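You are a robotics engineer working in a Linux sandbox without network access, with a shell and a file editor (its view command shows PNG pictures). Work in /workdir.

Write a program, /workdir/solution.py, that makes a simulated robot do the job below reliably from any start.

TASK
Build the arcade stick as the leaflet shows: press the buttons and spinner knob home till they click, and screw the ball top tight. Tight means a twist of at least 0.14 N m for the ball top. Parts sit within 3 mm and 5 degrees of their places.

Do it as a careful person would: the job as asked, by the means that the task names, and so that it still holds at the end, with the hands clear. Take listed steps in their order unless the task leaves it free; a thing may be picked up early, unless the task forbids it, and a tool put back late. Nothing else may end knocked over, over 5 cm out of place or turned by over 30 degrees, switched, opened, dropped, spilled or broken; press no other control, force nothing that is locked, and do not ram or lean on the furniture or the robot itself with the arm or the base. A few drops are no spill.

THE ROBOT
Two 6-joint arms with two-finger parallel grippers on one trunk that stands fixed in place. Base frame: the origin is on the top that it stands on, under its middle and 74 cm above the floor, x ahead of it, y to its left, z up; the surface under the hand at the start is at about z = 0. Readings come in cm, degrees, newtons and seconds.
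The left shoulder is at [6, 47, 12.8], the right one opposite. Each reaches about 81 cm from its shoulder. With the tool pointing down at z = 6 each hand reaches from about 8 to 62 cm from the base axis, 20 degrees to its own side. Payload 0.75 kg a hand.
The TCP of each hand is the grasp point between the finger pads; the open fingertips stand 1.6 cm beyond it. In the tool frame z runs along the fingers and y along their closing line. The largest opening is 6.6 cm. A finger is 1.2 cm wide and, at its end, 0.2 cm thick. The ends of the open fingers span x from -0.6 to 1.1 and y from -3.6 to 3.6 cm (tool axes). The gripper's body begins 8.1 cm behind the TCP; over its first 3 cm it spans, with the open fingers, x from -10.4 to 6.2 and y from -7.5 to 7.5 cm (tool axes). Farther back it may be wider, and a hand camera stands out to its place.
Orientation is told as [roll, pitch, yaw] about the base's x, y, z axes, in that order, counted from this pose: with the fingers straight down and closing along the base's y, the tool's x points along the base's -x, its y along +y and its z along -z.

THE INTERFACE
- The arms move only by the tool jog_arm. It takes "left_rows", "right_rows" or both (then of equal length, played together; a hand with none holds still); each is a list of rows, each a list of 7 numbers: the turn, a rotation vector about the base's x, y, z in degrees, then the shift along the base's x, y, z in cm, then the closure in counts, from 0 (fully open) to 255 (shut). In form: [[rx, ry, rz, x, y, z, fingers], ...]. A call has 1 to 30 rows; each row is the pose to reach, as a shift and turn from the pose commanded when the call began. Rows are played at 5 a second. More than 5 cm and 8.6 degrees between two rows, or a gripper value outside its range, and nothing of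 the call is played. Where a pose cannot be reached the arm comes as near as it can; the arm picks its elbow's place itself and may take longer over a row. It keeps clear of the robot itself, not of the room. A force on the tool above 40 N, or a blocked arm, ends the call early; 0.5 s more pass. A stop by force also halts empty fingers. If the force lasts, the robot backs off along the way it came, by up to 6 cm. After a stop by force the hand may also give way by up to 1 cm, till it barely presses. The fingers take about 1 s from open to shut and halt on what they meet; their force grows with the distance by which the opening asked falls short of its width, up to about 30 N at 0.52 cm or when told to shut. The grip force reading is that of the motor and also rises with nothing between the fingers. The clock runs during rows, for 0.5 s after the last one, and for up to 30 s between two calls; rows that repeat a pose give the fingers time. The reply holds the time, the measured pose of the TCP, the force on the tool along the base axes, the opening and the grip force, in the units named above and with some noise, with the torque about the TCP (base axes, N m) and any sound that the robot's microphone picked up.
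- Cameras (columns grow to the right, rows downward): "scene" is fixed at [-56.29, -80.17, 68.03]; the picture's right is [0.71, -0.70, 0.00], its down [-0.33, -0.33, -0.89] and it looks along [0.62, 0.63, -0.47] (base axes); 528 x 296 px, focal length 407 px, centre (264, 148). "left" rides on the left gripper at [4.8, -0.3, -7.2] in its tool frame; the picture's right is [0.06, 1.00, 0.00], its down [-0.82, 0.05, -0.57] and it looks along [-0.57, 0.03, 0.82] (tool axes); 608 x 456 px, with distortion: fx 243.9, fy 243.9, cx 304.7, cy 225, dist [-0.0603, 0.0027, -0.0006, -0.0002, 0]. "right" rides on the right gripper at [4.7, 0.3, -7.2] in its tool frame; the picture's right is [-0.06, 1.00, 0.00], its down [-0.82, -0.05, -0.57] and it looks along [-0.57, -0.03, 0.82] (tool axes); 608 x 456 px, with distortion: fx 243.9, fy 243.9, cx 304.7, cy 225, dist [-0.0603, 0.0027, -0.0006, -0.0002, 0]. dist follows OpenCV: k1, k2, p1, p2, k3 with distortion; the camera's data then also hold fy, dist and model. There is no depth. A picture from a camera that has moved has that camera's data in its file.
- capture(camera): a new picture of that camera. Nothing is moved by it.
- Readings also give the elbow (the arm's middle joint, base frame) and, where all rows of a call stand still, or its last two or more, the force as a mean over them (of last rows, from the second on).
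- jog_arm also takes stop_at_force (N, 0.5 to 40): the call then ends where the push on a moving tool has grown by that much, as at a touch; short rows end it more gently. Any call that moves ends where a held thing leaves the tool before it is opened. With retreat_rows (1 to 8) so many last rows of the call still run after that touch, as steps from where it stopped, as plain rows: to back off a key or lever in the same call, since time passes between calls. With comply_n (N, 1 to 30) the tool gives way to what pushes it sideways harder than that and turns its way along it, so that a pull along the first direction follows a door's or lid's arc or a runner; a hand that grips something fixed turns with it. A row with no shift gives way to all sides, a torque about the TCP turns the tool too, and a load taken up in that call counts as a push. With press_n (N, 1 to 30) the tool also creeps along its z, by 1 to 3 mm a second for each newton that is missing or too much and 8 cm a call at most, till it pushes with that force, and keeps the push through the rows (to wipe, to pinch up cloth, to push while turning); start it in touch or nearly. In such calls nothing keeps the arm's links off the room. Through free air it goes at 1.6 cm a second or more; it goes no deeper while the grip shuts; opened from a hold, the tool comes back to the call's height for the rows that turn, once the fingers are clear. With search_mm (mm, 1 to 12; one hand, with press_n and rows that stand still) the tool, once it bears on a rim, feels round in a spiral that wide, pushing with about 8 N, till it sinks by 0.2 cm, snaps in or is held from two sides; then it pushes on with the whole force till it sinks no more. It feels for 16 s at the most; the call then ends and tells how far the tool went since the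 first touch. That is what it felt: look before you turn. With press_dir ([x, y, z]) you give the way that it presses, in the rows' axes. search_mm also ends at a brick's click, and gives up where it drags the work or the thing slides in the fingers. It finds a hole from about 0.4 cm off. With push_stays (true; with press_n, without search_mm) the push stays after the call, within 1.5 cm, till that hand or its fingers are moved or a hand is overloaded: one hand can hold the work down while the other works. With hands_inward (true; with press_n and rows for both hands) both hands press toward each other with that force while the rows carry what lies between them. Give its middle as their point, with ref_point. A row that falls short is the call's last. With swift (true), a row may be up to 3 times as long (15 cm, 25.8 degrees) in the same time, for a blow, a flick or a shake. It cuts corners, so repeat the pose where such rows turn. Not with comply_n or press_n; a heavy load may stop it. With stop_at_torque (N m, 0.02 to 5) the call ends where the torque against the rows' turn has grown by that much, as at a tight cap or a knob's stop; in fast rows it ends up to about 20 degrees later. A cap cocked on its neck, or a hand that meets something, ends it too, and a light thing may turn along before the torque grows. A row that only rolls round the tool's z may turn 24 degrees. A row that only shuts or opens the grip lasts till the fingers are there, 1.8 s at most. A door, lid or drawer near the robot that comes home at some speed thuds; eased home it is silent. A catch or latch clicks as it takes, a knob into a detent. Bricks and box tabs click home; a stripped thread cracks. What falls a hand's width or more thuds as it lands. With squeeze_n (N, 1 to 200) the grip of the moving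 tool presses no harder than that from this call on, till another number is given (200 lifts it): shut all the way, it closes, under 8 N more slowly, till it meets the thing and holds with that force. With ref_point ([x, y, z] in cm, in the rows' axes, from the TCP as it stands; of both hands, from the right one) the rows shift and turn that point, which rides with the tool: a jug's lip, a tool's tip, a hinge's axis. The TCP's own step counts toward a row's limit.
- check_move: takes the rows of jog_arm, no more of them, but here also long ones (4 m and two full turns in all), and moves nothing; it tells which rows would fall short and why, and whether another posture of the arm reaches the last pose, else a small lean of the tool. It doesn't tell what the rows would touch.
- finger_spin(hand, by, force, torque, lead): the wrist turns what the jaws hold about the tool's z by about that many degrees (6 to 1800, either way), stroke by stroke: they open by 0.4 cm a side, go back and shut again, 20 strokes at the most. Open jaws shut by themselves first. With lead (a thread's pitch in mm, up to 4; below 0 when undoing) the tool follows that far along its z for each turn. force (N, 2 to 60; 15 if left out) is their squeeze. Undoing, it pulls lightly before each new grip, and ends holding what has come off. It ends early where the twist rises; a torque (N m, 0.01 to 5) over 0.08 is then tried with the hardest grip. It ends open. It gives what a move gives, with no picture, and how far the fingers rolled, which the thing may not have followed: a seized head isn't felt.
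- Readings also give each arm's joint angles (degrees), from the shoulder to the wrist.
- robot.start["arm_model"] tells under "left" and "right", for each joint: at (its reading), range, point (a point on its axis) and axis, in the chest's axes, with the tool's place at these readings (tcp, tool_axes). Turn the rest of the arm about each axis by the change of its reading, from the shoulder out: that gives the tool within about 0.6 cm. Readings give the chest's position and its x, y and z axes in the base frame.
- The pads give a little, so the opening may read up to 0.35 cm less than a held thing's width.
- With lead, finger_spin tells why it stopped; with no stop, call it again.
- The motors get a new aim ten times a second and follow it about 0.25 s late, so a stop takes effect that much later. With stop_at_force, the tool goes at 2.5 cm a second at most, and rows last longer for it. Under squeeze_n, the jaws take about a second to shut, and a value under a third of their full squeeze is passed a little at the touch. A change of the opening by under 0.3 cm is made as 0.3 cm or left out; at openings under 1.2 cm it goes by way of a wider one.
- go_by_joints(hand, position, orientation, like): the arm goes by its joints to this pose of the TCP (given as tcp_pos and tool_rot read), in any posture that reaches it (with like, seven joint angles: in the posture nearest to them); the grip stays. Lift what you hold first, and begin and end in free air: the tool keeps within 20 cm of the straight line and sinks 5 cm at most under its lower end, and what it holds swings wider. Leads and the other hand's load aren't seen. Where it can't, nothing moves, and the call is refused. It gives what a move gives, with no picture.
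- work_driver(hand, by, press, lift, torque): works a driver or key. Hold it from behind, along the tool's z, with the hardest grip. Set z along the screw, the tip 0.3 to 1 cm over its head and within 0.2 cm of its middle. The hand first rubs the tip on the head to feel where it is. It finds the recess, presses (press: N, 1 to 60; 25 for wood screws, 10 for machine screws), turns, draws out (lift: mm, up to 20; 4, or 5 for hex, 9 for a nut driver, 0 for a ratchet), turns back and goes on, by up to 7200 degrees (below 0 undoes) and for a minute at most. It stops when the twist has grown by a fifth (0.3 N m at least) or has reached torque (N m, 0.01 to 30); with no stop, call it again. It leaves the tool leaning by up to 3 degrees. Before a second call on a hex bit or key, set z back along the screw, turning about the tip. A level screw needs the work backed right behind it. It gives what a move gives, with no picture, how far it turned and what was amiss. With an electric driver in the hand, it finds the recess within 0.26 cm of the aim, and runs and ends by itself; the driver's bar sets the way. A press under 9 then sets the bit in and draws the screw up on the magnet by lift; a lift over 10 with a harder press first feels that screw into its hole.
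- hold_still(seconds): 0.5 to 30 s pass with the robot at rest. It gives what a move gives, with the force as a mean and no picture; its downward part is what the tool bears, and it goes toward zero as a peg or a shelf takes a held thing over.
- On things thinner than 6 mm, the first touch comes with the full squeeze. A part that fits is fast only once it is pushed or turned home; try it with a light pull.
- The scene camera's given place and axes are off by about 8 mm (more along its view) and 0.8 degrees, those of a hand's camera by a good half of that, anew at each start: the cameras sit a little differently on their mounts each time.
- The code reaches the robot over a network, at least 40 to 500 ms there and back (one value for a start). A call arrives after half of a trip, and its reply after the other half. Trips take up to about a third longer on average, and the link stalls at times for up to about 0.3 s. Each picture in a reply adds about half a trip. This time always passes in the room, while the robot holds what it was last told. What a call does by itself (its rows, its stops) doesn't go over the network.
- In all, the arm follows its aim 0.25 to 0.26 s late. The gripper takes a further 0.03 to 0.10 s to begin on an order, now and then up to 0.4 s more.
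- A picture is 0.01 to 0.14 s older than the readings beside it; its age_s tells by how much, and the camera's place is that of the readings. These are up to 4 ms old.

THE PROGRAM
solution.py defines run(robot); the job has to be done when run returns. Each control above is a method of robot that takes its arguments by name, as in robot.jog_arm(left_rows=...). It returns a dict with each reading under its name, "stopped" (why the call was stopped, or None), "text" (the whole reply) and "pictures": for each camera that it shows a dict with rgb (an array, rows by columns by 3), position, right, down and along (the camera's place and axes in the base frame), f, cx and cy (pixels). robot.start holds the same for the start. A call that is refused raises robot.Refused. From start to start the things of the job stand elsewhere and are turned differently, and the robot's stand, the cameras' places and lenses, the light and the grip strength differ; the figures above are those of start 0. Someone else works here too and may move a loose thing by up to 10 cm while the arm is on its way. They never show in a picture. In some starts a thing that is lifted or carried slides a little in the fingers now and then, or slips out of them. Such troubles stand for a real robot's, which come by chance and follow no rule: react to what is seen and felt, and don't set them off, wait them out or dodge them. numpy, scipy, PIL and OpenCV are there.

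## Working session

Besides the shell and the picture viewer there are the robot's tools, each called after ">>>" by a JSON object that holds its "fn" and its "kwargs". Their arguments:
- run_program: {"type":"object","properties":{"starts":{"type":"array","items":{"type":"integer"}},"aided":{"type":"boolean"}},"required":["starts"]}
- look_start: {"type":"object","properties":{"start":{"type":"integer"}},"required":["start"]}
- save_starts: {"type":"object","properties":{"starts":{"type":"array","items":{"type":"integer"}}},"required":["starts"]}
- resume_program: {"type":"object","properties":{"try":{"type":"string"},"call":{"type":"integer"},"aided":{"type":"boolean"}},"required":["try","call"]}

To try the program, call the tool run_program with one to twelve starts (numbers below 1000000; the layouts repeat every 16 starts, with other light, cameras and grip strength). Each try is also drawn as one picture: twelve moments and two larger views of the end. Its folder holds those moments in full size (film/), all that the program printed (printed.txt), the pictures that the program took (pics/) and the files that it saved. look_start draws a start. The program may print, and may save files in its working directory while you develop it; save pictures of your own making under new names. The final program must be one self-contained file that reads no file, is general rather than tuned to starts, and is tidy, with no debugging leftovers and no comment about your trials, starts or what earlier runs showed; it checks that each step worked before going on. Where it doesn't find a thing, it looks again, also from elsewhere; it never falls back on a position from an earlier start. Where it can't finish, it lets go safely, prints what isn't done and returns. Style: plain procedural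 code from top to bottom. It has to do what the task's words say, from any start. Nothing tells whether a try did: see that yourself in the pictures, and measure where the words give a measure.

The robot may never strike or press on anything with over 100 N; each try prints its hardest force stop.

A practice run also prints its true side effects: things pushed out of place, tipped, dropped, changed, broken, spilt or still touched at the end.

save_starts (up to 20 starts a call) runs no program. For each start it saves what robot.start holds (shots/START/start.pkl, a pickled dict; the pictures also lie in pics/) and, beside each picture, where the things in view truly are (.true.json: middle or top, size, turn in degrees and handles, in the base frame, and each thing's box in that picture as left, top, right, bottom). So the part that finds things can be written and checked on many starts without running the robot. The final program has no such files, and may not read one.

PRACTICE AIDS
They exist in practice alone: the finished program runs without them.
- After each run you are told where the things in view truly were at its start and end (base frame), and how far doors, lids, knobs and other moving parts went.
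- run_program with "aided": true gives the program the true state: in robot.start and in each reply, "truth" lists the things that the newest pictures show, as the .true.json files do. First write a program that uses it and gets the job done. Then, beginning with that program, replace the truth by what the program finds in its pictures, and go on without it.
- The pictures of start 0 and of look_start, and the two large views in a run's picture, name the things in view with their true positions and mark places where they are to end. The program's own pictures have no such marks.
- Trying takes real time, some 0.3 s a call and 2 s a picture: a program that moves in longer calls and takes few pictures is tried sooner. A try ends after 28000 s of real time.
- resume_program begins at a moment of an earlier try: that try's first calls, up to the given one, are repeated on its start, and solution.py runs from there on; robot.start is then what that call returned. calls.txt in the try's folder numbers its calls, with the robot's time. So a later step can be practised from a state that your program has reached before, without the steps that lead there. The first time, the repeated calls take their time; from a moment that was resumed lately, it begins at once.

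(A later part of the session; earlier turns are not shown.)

```bash
cd /workdir/dev; cat src/26_detect.py
```

```text
# ---------------------------------------------------------------- finding the loose parts

def middle_of(part):
    return apply(part['pose'], [0, 0, SHAPES[part['kind']][-1][-1][1] / 2])


def resting(kind, middle, axis, level):
    """The pose of a part whose middle is over a point and which touches a level."""
    rim = np.vstack(SHAPES[kind])
    axis = unit(axis)
    foot = np.asarray(middle) - axis * rim[-1, 1] / 2
    foot[2] = level - np.min(rim[:, 1] * axis[2] - rim[:, 0] * np.hypot(*axis[:2]))
    return frame(swing(UP, axis), foot)


def colour_map(view, colour):
    """How much each pixel looks like a colour, from 0 to 1."""
    if colour not in view:
        hue, saturation, value = cv2.split(cv2.cvtColor(balanced(view), cv2.COLOR_RGB2HSV))
        own, width = HUES[colour]
        view[colour] = (np.clip(saturation / 0.7, 0, 1) * np.clip((value - 0.1) / 0.1, 0, 1)
                        * np.clip(2 - np.abs((hue - own + 180) % 360 - 180) / width, 0, 1))
    return view[colour]


def edge_map(view):
    """For each pixel, the tensor of the fine steps in shade: xx, xy and yy."""
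    if 'edges' not in view:
        shade = cv2.GaussianBlur(np.log(balanced(view) + 0.1), (0, 0), BLUR)
        down, right = np.gradient(shade - cv2.GaussianBlur(shade, (0, 0), 4), axis=(0, 1))
        tensor = np.stack([right * right, right * down, down * down], -1).mean(2)
        view['edges'] = cv2.GaussianBlur(tensor, (0, 0), 0.7)
    return view['edges']


def edge_along(view, pixels, normals):
    """How clearly an edge with these normals runs through the pixels, from -1 to 1."""
    xx, xy, yy = np.moveaxis(sample(edge_map(view), pixels), -1, 0)
    across = np.abs(normals[:, 0] ** 2 * xx + 2 * normals[:, 0] * normals[:, 1] * xy + normals[:, 1] ** 2 * yy)
    return (np.sqrt(across) - np.sqrt(np.abs(xx + yy - across))) / (np.sqrt(xx + yy) + FLOOR)


def outline_match(view, part, reach):
    """Slides a part's outline over the picture. Returns how well it matches at best, and the shift in pixels."""
    T = inverse(camera_pose(view)) @ part['pose']
    points, normals = outline(view, T, part)
    coloured = part['colour'] in HUES
    if not coloured:
        rims = np.vstack([ring(*rim, 40) for rim in FACE_RIMS[part['kind']][int(inverse(T)[2, 3] > 1)]])
        outward = unit(rims * [1, 1, 0])
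        points = np.vstack([points, rims])
        normals = np.vstack([normals, picture_normals(view, T, rims, outward, np.cross(UP, outward))[1]])
    shifts = grid_of(*[np.linspace(-reach, reach, 2 * min(int(reach), 9 if coloured else 24) + 1)] * 2, 0)[..., :2].reshape(-1, 2)
    pixels = project(view, apply(T, points)) + shifts[:, None]
    if coloured:
        layer, gap = colour_map(view, part['colour']), normals * max(1.3, reach / 9, 0.11 * view['f'] / T[2, 3])
        step = np.clip((sample(layer, pixels - gap) - sample(layer, pixels + gap)) / 0.6, -1, 1)
    else:
        step = GAIN * edge_along(view, pixels, normals)
    seen = is_set(view['free'], pixels)
    match = np.sum(step * seen, 1) / np.maximum(seen.sum(1), 0.7 * len(points))
    return match.max(), shifts[match.argmax()]


BLUR, FLOOR, GAIN = 0.6, 0.004, 1.6


def settle_on(view, part, reach):
    """Moves a guessed part, by up to `reach`, to where its outline matches the picture."""
    middle, camera = middle_of(part), camera_pose(view)
    away = apply(inverse(camera), middle)
    _, shift = outline_match(view, part, reach * view['f'] / away[2])
    pose = shifted(part['pose'], on_level(view, pixels_of(view, middle) + shift, middle[2]) - middle)
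    turns = [0.06, 0.06, 0.25] if lean_of(part) > FALLEN else [0.002] * 3
    shifts = [0.3, 0.3, 0.4] if part['kind'] == 'ball' else [0.2, 0.2, 0.15]
    doubt = spread_in(shifted(pose, -apply(pose, [0, 0, 1])), turns + shifts)
    T, _, share = fit_part(view, inverse(camera) @ pose, doubt, part, view['free'])
    part = dict(part, pose=camera @ T, time=view['time'], scale=view['f'] / norm(away))
    part['match'] = 0.75 * outline_match(view, part, 0)[0] + 0.25 * share - face_misfit(view, part)
    if part['kind'] == 'ball':
        seen = middle_of(part)
        part['match'] -= 0.3 * max(abs(seen[2] - middle[2]) - 0.6, 0)
        part['pose'] = shifted(part['pose'], on_level(view, pixels_of(view, seen), middle[2]) - seen)
    return part


def face_misfit(view, part):
    """How much speaks against a part in what lies inside its outline.

    A washer has a hole; a button has a crease round its plunger and an edge round its foot.
    """
    def on_ring(layer, radius, z):
        return sample(layer, pixels_of(view, apply(part['pose'], ring(radius, z, 24))))
    kind = part['kind']
    if kind == 'washer':
        return 0.5 * np.mean(on_ring(colour_map(view, 'red'), 0.4, 0.2))
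    eye = unit(apply(inverse(part['pose']), camera_pose(view)[:3, 3]) - UP)
    if kind not in ('large', 'small') or -0.3 < eye[2] < 0.5:
        return 0.06
    light, near = balanced(view).max(-1) + 0.01, ring(1, 0, 24) @ eye > 0
    if eye[2] > 0:
        radius = SHAPES[kind][2][0][0]
        wall = np.min([on_ring(light, radius + out, 2.05) for out in (-0.04, 0.04)], 0)
        beside = np.minimum(on_ring(light, radius - 0.25, 2.4), on_ring(light, radius + 0.27, 1.96))
        part['crease'] = np.median((1 - wall / beside)[near])
        evidence = part['crease'] / 0.06 - 0.7 * (part['colour'] in HUES)
    else:
        radius = SHAPES[kind][0][0][0]
        deep, face, wall = (np.log(on_ring(light, radius + out, z)) for out, z in ((-0.5, 0), (-0.17, 0), (0.1, 0.25)))
        evidence = np.mean((np.abs(face - wall) - 1.5 * np.abs(face - deep))[near]) / 0.05
    return 0.2 * np.clip(1 - evidence, 0, 1) * np.clip(part['scale'] / 13, 0.7 * (part['colour'] == 'white'), 1) ** 2


def identify(view, pixel, colours, level):
    """The part that explains best what the picture shows round a pixel."""
    def guess(kind, colour, axis, under=level):
        part = dict(kind=kind, colour=colour, level=under, pose=resting(kind, [0, 0, 0], axis, under))
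        middle = middle_of(part)
        return dict(part, pose=shifted(part['pose'], on_level(view, pixel, middle[2]) - middle))
    kinds = sorted({(kind, colour) for kind, colour, place in STEPS if colour in colours and place not in S['fitted']})
    if not kinds:
        return None
    guesses = [guess(kind, colour, UP) for kind, colour in kinds]
    if level == 0 and ('washer', 'red') in kinds:
        guesses.append(guess('washer', 'red', UP, PEG_Z))
    reach = 0.6 if colours[0] in HUES else 1.5
    best = max((settle_on(view, part, reach) for part in guesses), key=lambda part: part['match'])
    upset = S['upset'].intersection(kinds)
    if best['match'] > (0.72 if best.get('crease', 0) > 0.12 else 0.86) or (best['scale'] < CLOSE and not upset):
        return best
    fallen = [guess(kind, colour, axis) for kind, colour in kinds for lean in np.array(FALLS.get(kind, ())) * DEG
              for axis in ring(np.sin(lean), np.cos(lean), 1 if lean > 3 else 16)]
    for part in sorted(fallen, key=lambda part: -outline_match(view, part, reach * best['scale'])[0])[:8]:
        part = settle_on(view, part, reach)
        part['match'] -= 0.03 if (part['kind'], part['colour']) in upset else 0.22
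        best = max(best, part, key=lambda part: part['match'])
    return best


def seeds(view, mask, level):
    """Pixels at which a part may stand on a level, each with the colours that it may have."""
    camera = camera_pose(view)[:3, 3]
    span = min(1.3 * (camera[2] - level), 40)
    grid = grid_of(*(np.arange(c - span, c + span, 0.25) for c in camera[:2]), level + 1.3)
    pixels = pixels_of(view, grid)
    valid = (is_set(mask, pixels) & (np.linalg.norm((grid - camera)[..., :2], axis=-1) < span)
             & (grid[..., 0] > -12) & (grid[..., 0] < 70) & (np.abs(grid[..., 1]) < 72))
    found, coloured = [], np.zeros(valid.shape, bool)
    for colour in HUES:
        patch = (sample(colour_map(view, colour), pixels) > (0.55 if colour == 'red' else 0.7)) & valid
        coloured |= patch
        patch = ndimage.binary_opening(ndimage.binary_fill_holes(patch), iterations=2 if level else 1)
        labels, count = ndimage.label(patch)
        found += [(pixels[labels == k].mean(0), (colour,)) for k in range(1, count + 1)
                  if 0.5 < np.sum(labels == k) / 16 < 25]
    shade = cv2.GaussianBlur(balanced(view)[..., 1], (0, 0), 0.8)
    bright = (sample(shade, pixels) > (0.6 if level else 0.35)) & (sample(balanced(view), pixels).std(-1) < 0.08)
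    steep = np.hypot(*np.gradient(np.log(shade + 0.05))).astype(np.float32)
    busy = ndimage.binary_opening(bright, iterations=3) if level else np.clip(sample(steep, pixels) / 0.02 - 0.4, 0, 1)
    busy = np.float32(busy * (bright & valid & ~ndimage.binary_dilation(coloured, iterations=4)))
    blob = cv2.GaussianBlur(busy, (0, 0), 4) - cv2.GaussianBlur(busy, (0, 0), 9)
    peaks = (blob == ndimage.maximum_filter(blob, 17)) & (blob > (0.3 if level else 0.13)) & valid
    return found + [(pixel, ('white', 'grey')) for pixel in pixels[peaks]]


def is_likely(view, part):
    """Whether a part shows in full and, if it has no colour to tell it by, stands free on the table."""
    inside = np.vstack([ring(0.9 * r, z, 12) for r, z in np.vstack(SHAPES[part['kind']])])
    pixels = pixels_of(view, apply(part['pose'], inside))
    if is_set(view['free'], pixels).mean() < 0.8 or part['match'] < 0.45:
        return False
    if part['colour'] in HUES:
        return True
    values = sample(balanced(view), pixels)
    plain = (values.min(1) > 0.7 * values.max(1)) & (values.max(1) > 0.25)
    around = sample(balanced(view)[..., 1], pixels_of(view, ring(3.2, -0.5, 32) + middle_of(part)))
    on_table = np.mean(around > 0.6 * max(around.max(), 0.85)) > 0.6 and room_at(middle_of(part)[None], 0, [])[0] > 1.2
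    return plain.mean() > 0.9 and (part['level'] > 0 or on_table or (part['match'] > 0.7 and part['scale'] > CLOSE))


def panel_mask(view):
    """The part of the picture in which a loose part may be seen on the panel."""
    outside = np.full_like(view['free'], 255)
    blank_out(view, outside, apply(case_pose(), box_points([-15.5, -9.7, 1.3], [15.5, 9.7, 1.3], 9)))
    mask = view['free'] & ~outside
    for place, part in S['fitted'].items():
        home = seat_pose(place, SEATS[part['kind']]['home'])
        rims = [ring(radius + 0.25, max(z, PANEL_Z - home[2, 3]), 16) for radius, z in np.vstack(SHAPES[part['kind']])]
        blank_out(view, mask, apply(home, np.vstack(rims)))
    return mask


def apart(a, b):
    return norm((middle_of(a) - middle_of(b))[:2])


def alike(colour, other):
    return colour == other or (colour not in HUES and other not in HUES)


def forget(part):
    S['parts'] = [other for other in S['parts'] if other is not part]


def note_parts(view, levels=(0,)):
    """Brings the list of loose parts up to date with a picture."""
    camera = camera_pose(view)[:3, 3]
    for level in levels:
        mask = panel_mask(view) if level else table_mask(view)
        starts = seeds(view, mask, level)
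        known = [old for old in S['parts'] if (old['level'] == PANEL_Z) == (level == PANEL_Z)]
        for old in known:
            pixel, scale = pixels_of(view, middle_of(old)), view['f'] / norm(middle_of(old) - camera)
            if scale > CLOSE and is_set(mask, pixel[None])[0] and all(norm(pixel - at) > scale for at, _ in starts):
                starts.append((pixel, [colour for colour in COLOURS if alike(colour, old['colour'])]))
        found = [identify(view, pixel, colours, level) for pixel, colours in starts]
        found = sorted((part for part in found if part and is_likely(view, part)), key=lambda part: part['match'])
        for old in known:
            away = middle_of(old) - camera
            if (norm(away[:2]) < min(-1.1 * away[2], 35)
                    and is_set(mask, pixels_of(view, middle_of(old) + ring(2.2, 0, 12))).all()
                    and not any(apart(old, part) < 2.5 and alike(old['colour'], part['colour']) for part in found)):
                old['votes'] -= 0.2 if norm(away) > view['f'] / CLOSE else 0.6
        for part in found:
            same = [old for old in S['parts'] if apart(old, part) < 2.5 and alike(old['colour'], part['colour'])]
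            votes = min(part['match'] - 0.42 + sum(max(old['votes'], 0) for old in same), 1.0)
            best = part if part['scale'] > CLOSE else max([part] + same, key=lambda p: p['scale'] * (p['match'] - 0.4))
            if part['kind'] == 'ball' and part['scale'] > CLOSE:
                see_hole(view, part)
            for old in same:
                forget(old)
            S['parts'].append(dict(best, votes=votes, tries=max((old['tries'] for old in same), default=0)))
    S['parts'] = [part for part in S['parts'] if part['votes'] > 0]


def see_hole(view, ball):
    """Notes how the ball lies if the picture shows its hole, or that it is not known if the hole ought to show."""
    camera = camera_pose(view)[:3, 3]
    centre = apply(ball['pose'], [0, 0, 1.55])
    across = grid_of(*[np.linspace(-0.9, 0.9, 61)] * 2, 0)
    inside = np.linalg.norm(across, axis=-1) < 0.9
    across[..., 2] = np.sqrt(np.maximum(1 - np.sum(across ** 2, -1), 0))
    directions = across @ swing(UP, camera - centre).T
    pixels = pixels_of(view, centre + 1.55 * directions)
    inside &= is_set(view['free'], pixels)
    red = sample(balanced(view)[..., 0], pixels)
    around = cv2.morphologyEx(red, cv2.MORPH_CLOSE, cv2.getStructuringElement(cv2.MORPH_ELLIPSE, (19, 19)))
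    dark = np.where(inside, cv2.GaussianBlur(red, (0, 0), 1.5) / (around + 0.02), 1)
    ball['dark'] = dark.min()
    if dark.min() < 0.52:
        labels = ndimage.label(dark < (dark.min() + 1) / 2)[0]
        S['ball axis'] = -unit(directions[labels == labels.flat[dark.argmin()]].mean(0))
        S['upset'].add(('ball', 'red'))
    elif S['ball axis'] is not None and angle_between(S['ball axis'], centre - camera) < 35 * DEG:
        S['ball axis'] = None


def taken_as(part, kind):
    """A seen part as one of a kind. A ball that lies in an unknown way is taken to lie on its side."""
    if kind == part['kind'] != 'ball':
        return part
    axis = UP if kind != 'ball' else S['ball axis']
    if axis is None:
        axis = spin(len(S['failed'])) @ [1, 0, 0]
    level = part['level'] if kind == 'washer' or part['level'] != PEG_Z else 0
    return dict(part, kind=kind, level=level, pose=resting(kind, middle_of(part), axis, level))
```

```bash
cd /workdir/dev; cat src/50_work.py
```

```text
# ---------------------------------------------------------------- taking and putting down

def is_holding(hand):
    part = S['held'][hand]
    return part is not None and S['grip'][hand] > 250 and S['reply'][hand + '_opening'] > 0.5 * GRIPS[part['kind']]['width']


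def is_lying(part):
    return FALLEN < lean_of(part) < 165 * DEG


def held_pose(hand):
    return tool_pose(hand) @ S['held'][hand]['grip']


def see_held(hand, sunk=False):
    """Measures how the held part sits in the fingers. Returns the picture with the part masked, or None."""
    part, view = S['held'][hand], look(hand)
    whole = np.full_like(view['free'], 255)
    to_camera = inverse(mount(hand))
    shape, guess = part, part['guess']
    if sunk:
        shape, guess = dict(part, sunk=PANEL_Z - held_pose(hand)[2, 3]), part['grip']
    fits = []
    for doubts in ((0.02, 0.03, 0.02, 0.15, 0.1, 0.1), (0.05, 0.25, 0.05, 0.3, 0.15, 0.4)):
        T, _, share = fit_part(view, to_camera @ guess, spread_in(shifted(guess, [0, 0, -1]), doubts), shape, whole)
        fits.append((share, T))
    share, T = fits[fits[1][0] > fits[0][0] + 0.12]
    S['shares'] = fits[0][0], fits[1][0]
    if share < 0.45 or not is_holding(hand):
        return None
    part['grip'] = mount(hand) @ T
    if T is fits[1][1] and not sunk:
        part['guess'] = part['grip']
    for _, pixels in hulls_of(view, T, shape):
        paint(view['free'], pixels, 0)
    return view


def see_underside(hand):
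    """Shows the held ball to the other hand's camera to see where its hole is. Tells whether it may be as thought."""
    ball, side = S['held'][hand], 1 if hand == 'left' else -1
    other, viewing = HANDS[side > 0], attitude(side * 90 * DEG, 54 * DEG)
    shown = frame(attitude(-side * 90 * DEG, 62 * DEG), [22, 0, 30])
    want_opening(other, 6.6)
    travel(hand, shown)
    move(other, frame(viewing, apply(shown, [0, 0, 16]) - viewing @ mount(other)[:3, 3]))
    view = look(other)
    camera, pose = camera_pose(view), held_pose(hand)
    T, _, share = fit_part(view, inverse(camera) @ pose, np.diag(np.square([0.001] * 3 + [0.7] * 3)), ball, view['free'])
    if S['ball axis'] is not None:
        S['ball axis'] = pose[:3, 2]
    if share > 0.4:
        see_hole(view, dict(ball, pose=camera @ T))
    park(other)
    if S['ball axis'] is None:
        return False
    change = swing(UP, pose[:3, :3].T @ S['ball axis'])
    ball['grip'] = ball['guess'] = ball['grip'] @ frame(change, 1.55 * (UP - change @ UP))
    return norm(rotvec(change)) < 8 * DEG


def pick_up(hand, part, T):
    """Takes a part with the tool's axes as in T, after a close look. Tells whether it is in the hand."""
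    kind = part['kind']
    want_opening(hand, GRIPS[kind]['take'])
    if not travel(hand, raised(T, 5)):
        S['failed'].append(T)
        return False
    view = look(hand)
    see_case(view)
    note_parts(view, {0, PANEL_Z if part['level'] == PANEL_Z else 0})
    found = min((other for other in S['parts'] if alike(other['colour'], part['colour']) and other['time'] == view['time']),
                key=lambda other: apart(other, part), default=None)
    if found is None or apart(found, part) > 2:
        S['parts'] = [other for other in S['parts'] if apart(other, part) > 1 or not alike(other['colour'], part['colour'])]
        if found is None or apart(found, part) > 11:
            look_near(hand, middle_of(part), part['colour'])
        return False
    seen = taken_as(found, kind)
    if found['kind'] != kind or angle_between(seen['pose'][:3, 2], part['pose'][:3, 2]) > 20 * DEG:
        return False
    veer = swing(*(other['pose'][:3, 2] * [1, 1, 0] for other in (part, seen))) if is_lying(part) else np.eye(3)
    T = holding_pose(seen, veer @ T[:3, :3])
    if not (lower(hand, T, (3, 1.6, 0.7, 0.3, 0)) and set_grip(hand, 0)
            and abs(S['reply'][hand + '_opening'] - GRIPS[kind]['width']) < 0.4):
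        S['failed'].append(T)
        found['tries'] += 1
        set_grip(hand, GRIPS[kind]['take'])
        rise(hand, 4)
        return False
    grip = inverse(tool_pose(hand)) @ seen['pose']
    grip[1, 3] -= apply(grip, [0, 0, GRIPS[kind]['height']])[1]
    forget(found)
    S['held'][hand] = dict(seen, grip=grip, guess=grip)
    rise(hand, 3)
    return is_holding(hand)


def let_go(hand, opening, level):
    """Opens the fingers and notes the part as loose where it is."""
    part = dict(S['held'][hand], pose=held_pose(hand), level=level, votes=1.0, scale=6)
    if lean_of(part) < FALLEN:
        part['pose'] = resting(part['kind'], middle_of(part), UP, level)
    if part['kind'] == 'ball' and S['ball axis'] is not None:
        S['ball axis'] = part['pose'][:3, 2]
    set_grip(hand, opening)
    S['held'][hand] = None
    S['parts'].append(part)
    return part


def set_down(hand, R, spot):
    """Puts the held part on a free spot."""
    part = S['held'][hand]

    def aim():
        turned = R @ part['grip'][:3, :3]
        return frame(R, resting(part['kind'], spot[:3], turned[:, 2], spot[2])[:3, 3] - R @ part['grip'][:3, 3])
    if not travel(hand, raised(aim(), 3.5)):
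        S['failed'].append(aim())
        return
    view = see_held(hand)
    if view:
        see_case(view)
    if is_holding(hand):
        lower(hand, aim(), (2, 1, 0.5, 0.2, -0.1))
        let_go(hand, GRIPS[part['kind']]['take'], spot[2])
        rise(hand, 4)


# ---------------------------------------------------------------- fitting

def height_and_miss(pose, place):
    """How high a part's foot is over the panel, and how far it is off the axis of its place."""
    away = pose[:3, 3] - seat_pose(place, 0)[:3, 3]
    return away[2], norm(away[:2])


def enter(hand, place, R):
    """Sets the held part into or onto its seat. Tells whether it went in straight."""
    part = S['held'][hand]
    seat = SEATS[part['kind']]

    def aim():
        upright = swing(R @ part['grip'][:3, 2], UP) @ R
        return frame(upright, seat_pose(place, seat['mouth'])[:3, 3] - upright @ part['grip'][:3, 3])

    def watch(sunk=False):
        view = see_held(hand, sunk)
        return view is not None and keep_case_in_sight(view) and is_clear()

    def is_clear():
        gap = gaps(aim()[None], gripper_points(S['reply'][hand + '_opening']), PANEL_Z, others())
        return gap.min() > -0.6 and angle_between(R @ part['grip'][:3, 2], UP) < 25 * DEG
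    if not (is_clear() and travel(hand, raised(aim(), 3)) and watch() and lower(hand, aim(), (1.8, 1.0))
            and watch() and lower(hand, aim(), (0.6, 0.35, 0.25))):
        return False
    stay(hand, 12, press_n=3)
    if held_pose(hand)[2, 3] - PANEL_Z > seat['entered'] - 0.1:
        stay(hand, 3, press_n=4, search_mm=3)
    doubt_case(0.1, 0.3 * DEG)
    if not watch(sunk=True):
        return False
    gripped = GRIPS[part['kind']]['height']
    height, miss = height_and_miss(held_pose(hand) @ frame(None, gripped * UP), place)
    S['entered'] = height - gripped, miss, angle_between(held_pose(hand)[:3, 2], UP) / DEG
    return height - gripped < seat['entered'] and miss < 0.4


def see_seated(hand, part, place):
    """Looks at a part that was let go at its place. Returns its foot's height, or None if it is not there."""
    view = look(hand)
    seat = SEATS[part['kind']]
    whole = view['free'].copy()
    expected = seat['free' if part['kind'] in CLICKING else 'home']
    shape = dict(part, sunk=-expected)
    for _, pixels in hulls_of(view, inverse(camera_pose(view)) @ seat_pose(place, expected), shape):
        paint(view['free'], pixels, 0)
    keep_case_in_sight(view)
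    guess, camera = seat_pose(place, expected), camera_pose(view)
    spread = np.diag(np.square([0.03, 0.03, 0.001, 0.04, 0.04, 0.3]))
    T, _, share = fit_part(view, inverse(camera) @ guess, spread, shape, whole)
    height, miss = height_and_miss(camera @ T, place)
    S['seated'] = height - seat['home'], miss, share
    return height if share > 0.5 and miss < 0.3 else None


def press_home(hand, part, place, R):
    """Presses a button or the knob with the shut fingertips until it clicks. Tells whether it did."""
    set_grip(hand, 0)
    top = seat_pose(place, SEATS[part['kind']]['free'] + SHAPES[part['kind']][-1][-1][1])[:3, 3]
    lower(hand, frame(R, top - R @ [0.45, 0, 1.6]), (1.6, 0.8, 0.3, 0))
    way = push_way(hand)
    for force in (8, 14, 20, 25, 30, 30):
        if 'snap' in S['heard']:
            break
        stay(hand, 7, press_n=force, press_dir=way)
    stay(hand, 6, press_n=1, press_dir=way)
    doubt_case(0.15, 0.4 * DEG)
    rise(hand, 3)
    set_grip(hand, 4.8)
    return 'snap' in S['heard']


def spin_ball(hand, part, way):
    """Screws the ball top on or off, stroke by stroke, setting the open hand back on its middle in between.

    Returns after how many degrees the twist rose, or None if it never did.
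    """
    for turned in range(0, 2100, STROKE):
        reply = call('finger_spin', hand=hand, by=way * STROKE, force=15, torque=TIGHT, lead=way * PITCH)
        why = reply['stopped'] or ''
        want_opening(hand, GRIPS['ball']['leave'])
        if 'torque asked' in why:
            return turned
        if 'nothing' in why:
            break
        now = tool_pose(hand)
        goal = holding_pose(dict(part, pose=seat_pose('ball', SEATS['ball']['free'])), swing(now[:3, 2], -UP) @ now[:3, :3])
        goal = shifted(goal, 0.2 * goal[:3, 0])
        if norm(goal[:3, 3] - now[:3, 3]) > 0.3 or angle_between(now[:3, 2], -UP) > 2.5 * DEG:
            stay(hand, 3)
            rise(hand, goal[2, 3] + 1.2 - now[2, 3])
            lower(hand, goal, (0.8, 0.4, 0.15))
    return None


def take_back(hand, part, T):
    """Takes a part that did not go home out of its seat again. T is where the tool let it go."""
    want_opening(hand, GRIPS[part['kind']]['leave'])
    if travel(hand, raised(T, 3.5)) and lower(hand, T, (2, 1, 0.4, 0)):
        if part['kind'] != 'ball' or spin_ball(hand, part, -1) is None:
            set_grip(hand, 0)
    S['held'][hand] = part
    rise(hand, 3)


def install(hand, place, R):
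    """Fits the held part. Tells whether it is home."""
    part = S['held'][hand]
    kind = part['kind']
    S['heard'] = ''
    part['tries'] += 1
    for _ in range(3):
        if enter(hand, place, R):
            break
        if not is_holding(hand):
            return False
        rise(hand, 3)
    else:
        S['upset'].add((kind, part['colour']))
        return False
    release = tool_pose(hand)
    fast = kind != 'ball' or (spin_ball(hand, part, 1) or 0) > 720
    forget(let_go(hand, GRIPS[kind]['leave'], PANEL_Z))
    rise(hand, 3.5)
    height = see_seated(hand, part, place)
    if kind in CLICKING and height is not None:
        fast = press_home(hand, part, place, R) or press_home(hand, part, place, R)
        height = SEATS[kind]['home']
    if not fast or height is None or height > SEATS[kind]['home'] + 0.3:
        take_back(hand, part, release)
        return False
    S['fitted'][place] = part
    S['doubts'] = 0
    return True


def free_hand(hand):
    """Puts down what the hand still holds, or looks for what it has lost. Tells whether the hand is empty."""
    part = S['held'][hand]
    if part and is_holding(hand):
        side, back, _ = rotvec(swing(DOWN @ part['grip'][:3, 2], UP))
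        leans = np.clip(-back, -42 * DEG, 48 * DEG), np.clip(side, -14 * DEG, 14 * DEG)
        for spot in free_spots(dict(part, pose=held_pose(hand)), (hand,))[:200:4]:
            cost, T = best_hold(hand, set_at(part, spot), leans, 'take', None, 20)
            if cost < 5 and is_holding(hand):
                set_down(hand, T[:3, :3], spot)
    if S['held'][hand] and not is_holding(hand):
        S['held'][hand] = None
        S['upset'].add((part['kind'], part['colour']))
        if part['kind'] == 'ball':
            S['ball axis'] = None
        look_near(hand, tool_pose(hand)[:3, 3], part['colour'])
    return S['held'][hand] is None


def do_step(kind, colour, place):
    """Fetches and fits one part, trying anew from wherever things stand after a setback."""
    surveys = 0
    for _ in range(40):
        part = choose(kind, colour, place)
        part = part and taken_as(part, kind)
        plan = part and (plan_turn(part) if lean_of(part) > FALLEN else plan_carry(part, place))
        if not plan or S['doubts'] > 2:
            surveys += 1
            if surveys > 3:
                return False
            survey(surveys)
            continue
        hand, take, put, spot = plan
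        if pick_up(hand, part, take) and (kind != 'ball' or (kind, colour) not in S['upset'] or see_underside(hand)):
            if spot is not None:
                set_down(hand, put[:3, :3], spot)
            elif install(hand, place, put[:3, :3]):
                return True
            else:
                S['failed'].append(put)
        if not free_hand(hand):
            return False
    return False


def run(robot):
    set_up(robot)
    for hand in HANDS:
        azimuth, radius, height, *turns = polar(hand, read_pose(hand))
        play(hand, line(read_pose(hand), pose_at(hand, [azimuth, min(radius, 40), max(height, 27), *turns]), 3))
    steps = list(STEPS)
    if survey(0) or survey(1):
        while steps and do_step(*steps[0]):
            steps.pop(0)
    park(S['busy'])
    for kind, colour, place in steps:
        print('Not done:', colour, kind, 'at', place)
```

```bash
cd /workdir/dev; cat src/30_motion.py src/40_look.py
```

```text
# ---------------------------------------------------------------- moving

def call(control, **arguments):
    try:
        S['reply'] = getattr(S['robot'], control)(**arguments)
    except S['robot'].Refused:
        return dict(S['reply'], stopped='refused')
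    S['heard'] += ' '.join(line for line in S['reply']['text'].split('\n') if 'heard' in line)
    return S['reply']


def play(hand, reads, **options):
    """Moves through poses, given as they should read, passing over any out of reach. Tells whether it got to the last."""
    reads, start, skipped = list(reads), read_pose(hand), 0
    while reads:
        rows = [[*map(float, rotvec(T[:3, :3] @ start[:3, :3].T) / DEG), *map(float, T[:3, 3] - start[:3, 3]),
                 S['grip'][hand]] for T in reads[:30]]
        reply = call('jog_arm', **{hand + '_rows': rows}, **options)
        if reply['stopped']:
            return False
        short = re.search(r'out of reach.*?row (\d+)', reply['text'])
        if not short:
            start, reads = reads[len(rows) - 1], reads[len(rows):]
            continue
        start, reads, skipped = read_pose(hand), reads[int(short[1]):], skipped + 1
        if not reads or skipped > 10:
            return False
        reads[:1] = line(start, reads[0], 4)
    return True


def stay(hand, rows, **options):
    return play(hand, [read_pose(hand)] * rows, **options)


def line(a, b, step):
    """Poses on the straight way from a to b."""
    rotation, shift = rotvec(b[:3, :3] @ a[:3, :3].T), b[:3, 3] - a[:3, 3]
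    count = int(max(norm(shift) / step, norm(rotation) / (6 * DEG))) + 1
    return [frame(turn(rotation * k) @ a[:3, :3], a[:3, 3] + shift * k) for k in np.arange(1, count + 1) / count]


def nudge(hand, shift, rotation=(0, 0, 0), step=0.6, **options):
    read = read_pose(hand)
    return play(hand, line(read, frame(turn(rotation) @ read[:3, :3], read[:3, 3] + shift), step), **options)


def lower(hand, T, heights):
    """Comes down on the pose T in steps, which keeps the joints' friction on one side."""
    for height in heights:
        now = tool_pose(hand)
        shift, rotation = T[:3, 3] + height * UP - now[:3, 3], rotvec(T[:3, :3] @ now[:3, :3].T)
        shift[2] = min(shift[2], -0.08)
        if not nudge(hand, shift, rotation * (norm(rotation) > 0.7 * DEG)):
            return False
    return True


def rise(hand, height):
    goal = tool_pose(hand)[2, 3] + height
    for _ in range(4):
        missing = goal - tool_pose(hand)[2, 3]
        if missing < 0.5:
            break
        nudge(hand, (missing + 0.5) * UP)


def push_way(hand):
    """The way to press in so that the soft joints give a force straight down."""
    T = read_pose(hand)
    axes, points = joint_axes(hand, T)
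    J = np.cross(axes, T[:3, 3] + 1.6 * T[:3, 2] - points)
    return [*map(float, unit(unit(J.T @ (J @ -UP / STIFFNESS)) - 0.5 * UP))]


def want_opening(hand, opening):
    S['grip'][hand] = int(np.clip(round((6.6 - opening) * 38.4), 0, 255))


def set_grip(hand, opening):
    want_opening(hand, opening)
    return stay(hand, 6)


def look(hand):
    return make_view(hand, S['robot'].capture(camera=hand)['pictures'][hand])


def bearing(hand, point):
    reach = np.asarray(point)[:2] - S['shoulder'][hand][:2]
    return np.arctan2(reach[1], reach[0])


def attitude(yaw, tilt=0.0, side=0.0):
    """The tool's axes with its camera behind it as seen along yaw, the fingers pointing ahead by tilt and aside."""
    return spin(yaw) @ turn([side, -tilt, 0]) @ DOWN


def polar(hand, T):
    """A pose as seen from the shoulder: bearing, radius, height, roll of the wrist and lean of the tool."""
    azimuth = bearing(hand, T[:3, 3])
    R = spin(-azimuth) @ T[:3, :3]
    lean = swing(-UP, R[:, 2])
    upright = lean.T @ R @ DOWN
    return np.r_[azimuth, norm((T[:3, 3] - S['shoulder'][hand])[:2]), T[2, 3],
                 np.arctan2(upright[1, 0], upright[0, 0]), rotvec(lean)[:2]]


def pose_at(hand, q):
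    place = S['shoulder'][hand] * [1, 1, 0] + [q[1] * np.cos(q[0]), q[1] * np.sin(q[0]), q[2]]
    return frame(spin(q[0]) @ turn([q[4], q[5], 0]) @ spin(q[3]) @ DOWN, place)


def within_reach(hand, T):
    """A pose drawn towards the shoulder as far as the arm's length asks."""
    upper, fore, palm = S['links']
    reach = T[:3, 3] - palm * T[:3, 2] - S['shoulder'][hand]
    most = np.sqrt(max((upper + fore - 1.3) ** 2 - reach[2] ** 2, 1))
    return shifted(T, -max(norm(reach[:2]) - most, 0) * unit(reach * [1, 1, 0]))


def arc(hand, corners):
    """Poses on the way round the shoulder through some polar poses, with a short rest at each."""
    poses = []
    for a, b in zip(corners, corners[1:]):
        d = np.abs(b - a)
        count = int(np.ceil(max(norm([d[0] * max(a[1], b[1]), d[1], d[2]]) / 3.2,
                                (abs(b[0] + b[3] - a[0] - a[3]) + norm(d[4:]) + 0.5 * d[0]) / (7 * DEG))))
        poses += [pose_at(hand, a + (b - a) * min(k / count, 1)) for k in range(1, count + 2) if count]
    return [within_reach(hand, T) for T in poses]


def route(hand, goal):
    """The lowest way to a pose that keeps the gripper and what it holds clear of everything."""
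    balls = gripper_points(max(S['reply'][hand + '_opening'], 6.6 - S['grip'][hand] / 38.4))
    if S['held'][hand]:
        balls = np.vstack([balls, [*apply(S['held'][hand]['grip'], [0, 0, 1.2]), 1.9]])
    first, last = polar(hand, tool_pose(hand)), polar(hand, goal)
    best = (np.inf, None)
    for radius in (99, 44, 32):
        for height in np.arange(min(first[2], last[2]), 31, 2) if min(first[2], last[2]) < 31 else [31]:
            ends = [np.r_[q[:2], max(q[2], height), q[3:]] for q in (first, last)]
            inner = [np.r_[q[0], min(q[1], radius), q[2:]] for q in ends]
            cruise = np.array(arc(hand, [ends[0], *inner, ends[1]]) or [goal])
            gap = gaps(cruise, balls, None, others()).min()
            cost = 4 * max(2.5 - gap, 0) ** 2 + 0.1 * height + 0.02 * len(cruise)
            cost += 20 * np.isinf(strain(hand, cruise)).mean()
            if cost < best[0]:
                best = cost, [first, ends[0], *inner, ends[1], last]
            if gap > 2.5:
                break
    return arc(hand, best[1]) or [goal]


def move(hand, goal):
    """Brings a hand to a pose in free air. Tells whether it got there."""
    if not play(hand, [read_of(hand, T) for T in route(hand, goal)]):
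        return False
    return norm(tool_pose(hand)[:3, 3] - goal[:3, 3]) < 3


def travel(hand, goal):
    """Moves a hand after the other has made room."""
    if S['busy'] != hand:
        park(S['busy'])
    S['busy'] = hand
    return move(hand, goal)


def park(hand):
    move(hand, pose_at(hand, [0, 30, 24, 0, 0, 0]))


# ---------------------------------------------------------------- looking round

def tour(round_number):
    """Pictures from above all of the table. Each round takes them from slightly other places."""
    views = []
    aside, down = ((0, 0), (-12, 0), (10, 0))[round_number % 3]
    for hand, side in zip(HANDS, (1, -1)):
        want_opening(hand, 6.6)
        for azimuth, radius, height, roll, tilt in SURVEY:
            travel(hand, pose_at(hand, [side * (azimuth + aside) * DEG, radius, height, side * roll * DEG, 0, -tilt * DEG]))
            views.append(look(hand))
    return views


def calibrate(views):
    """Finds the case in a tour's pictures and learns the arms' errors from it. Tells whether it was found."""
    for hand in HANDS:
        for view in [view for view in views if view['hand'] == hand][:4]:
            see_fingers(view)
    central = sorted(views, key=lambda view: norm(on_level(view, np.array([304, 100]), PANEL_Z)[:2] - [30, 0]))
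    for view in central[:10]:
        match, where = find_case(view)
        if match > 0.55:
            place_case(where)
            if see_case(view):
                break
    else:
        return False
    waiting = [other for other in central if other is not view]
    for _ in range(2):
        for view in list(waiting):
            forget_local_error(view['hand'], view['read'])
            if see_case(view):
                waiting = [other for other in waiting if other is not view]
    for hand in HANDS:
        forget_local_error(hand, frame())
    return True


def survey(round_number):
    """Finds the case, the leaflet, the loose parts and the peg board anew. Tells whether the case was found."""
    views = tour(round_number)
    S['doubts'] = 0
    if not calibrate(views):
        return False
    match, leaflet = find_leaflet([view for k, view in enumerate(views) if k % len(SURVEY) in (3, 4)])
    if match > 0.5:
        S['leaflet'] = leaflet
    S['parts'] = []
    for view in views:
        note_parts(view, (0, PANEL_Z) if round_number else (0,))
    washers = [part for part in S['parts'] if part['kind'] == 'washer' and part['level'] == PEG_Z]
    if washers and S['board'] is None:
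        S['board'] = find_board(views, max(washers, key=lambda part: part['match'])['pose'])
    return True


def keep_case_in_sight(view):
    """Checks the case's place with a picture, allowing for its having slid a little."""
    if see_case(view) is not False:
        return True
    before = S['P'].copy()
    doubt_case(0.7, 2 * DEG)
    if see_case(view):
        return True
    S['P'] = before
    S['doubts'] += 1
    return False


def choose(kind, colour, place):
    """The loose part that is most likely the one asked for."""
    def doubt(part):
        way = norm(middle_of(part) - seat_pose(place, 0)[:3, 3])
        return ((part['kind'] != kind) - min(part['votes'], 0.6) - 0.3 * (part['level'] == PANEL_Z)
                + 0.002 * way + 0.2 * part['tries'])
    return min((part for part in S['parts'] if alike(part['colour'], colour)
                and (part['kind'] == kind or part['scale'] < CLOSE)), key=doubt, default=None)


def look_near(hand, point, colour):
    """Looks from higher up round a point at which a part went missing, until one of its colour turns up."""
    known = [part for part in S['parts'] if alike(part['colour'], colour) and part['votes'] > 0.2]
    want_opening(hand, 6.6)
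    radius = norm(point[:2] - S['shoulder'][hand][:2])
    for back, roll in ((6, 0), (2, 60), (2, -60), (14, 0)):
        travel(hand, pose_at(hand, [bearing(hand, point), np.clip(radius - back, 18, 48), 20, roll * DEG, 0, 0]))
        view = look(hand)
        see_case(view)
        note_parts(view, (0, PANEL_Z))
        if any(alike(part['colour'], colour) and part['votes'] > 0.2 and all(apart(part, old) > 2 for old in known)
               for part in S['parts']):
            return
```

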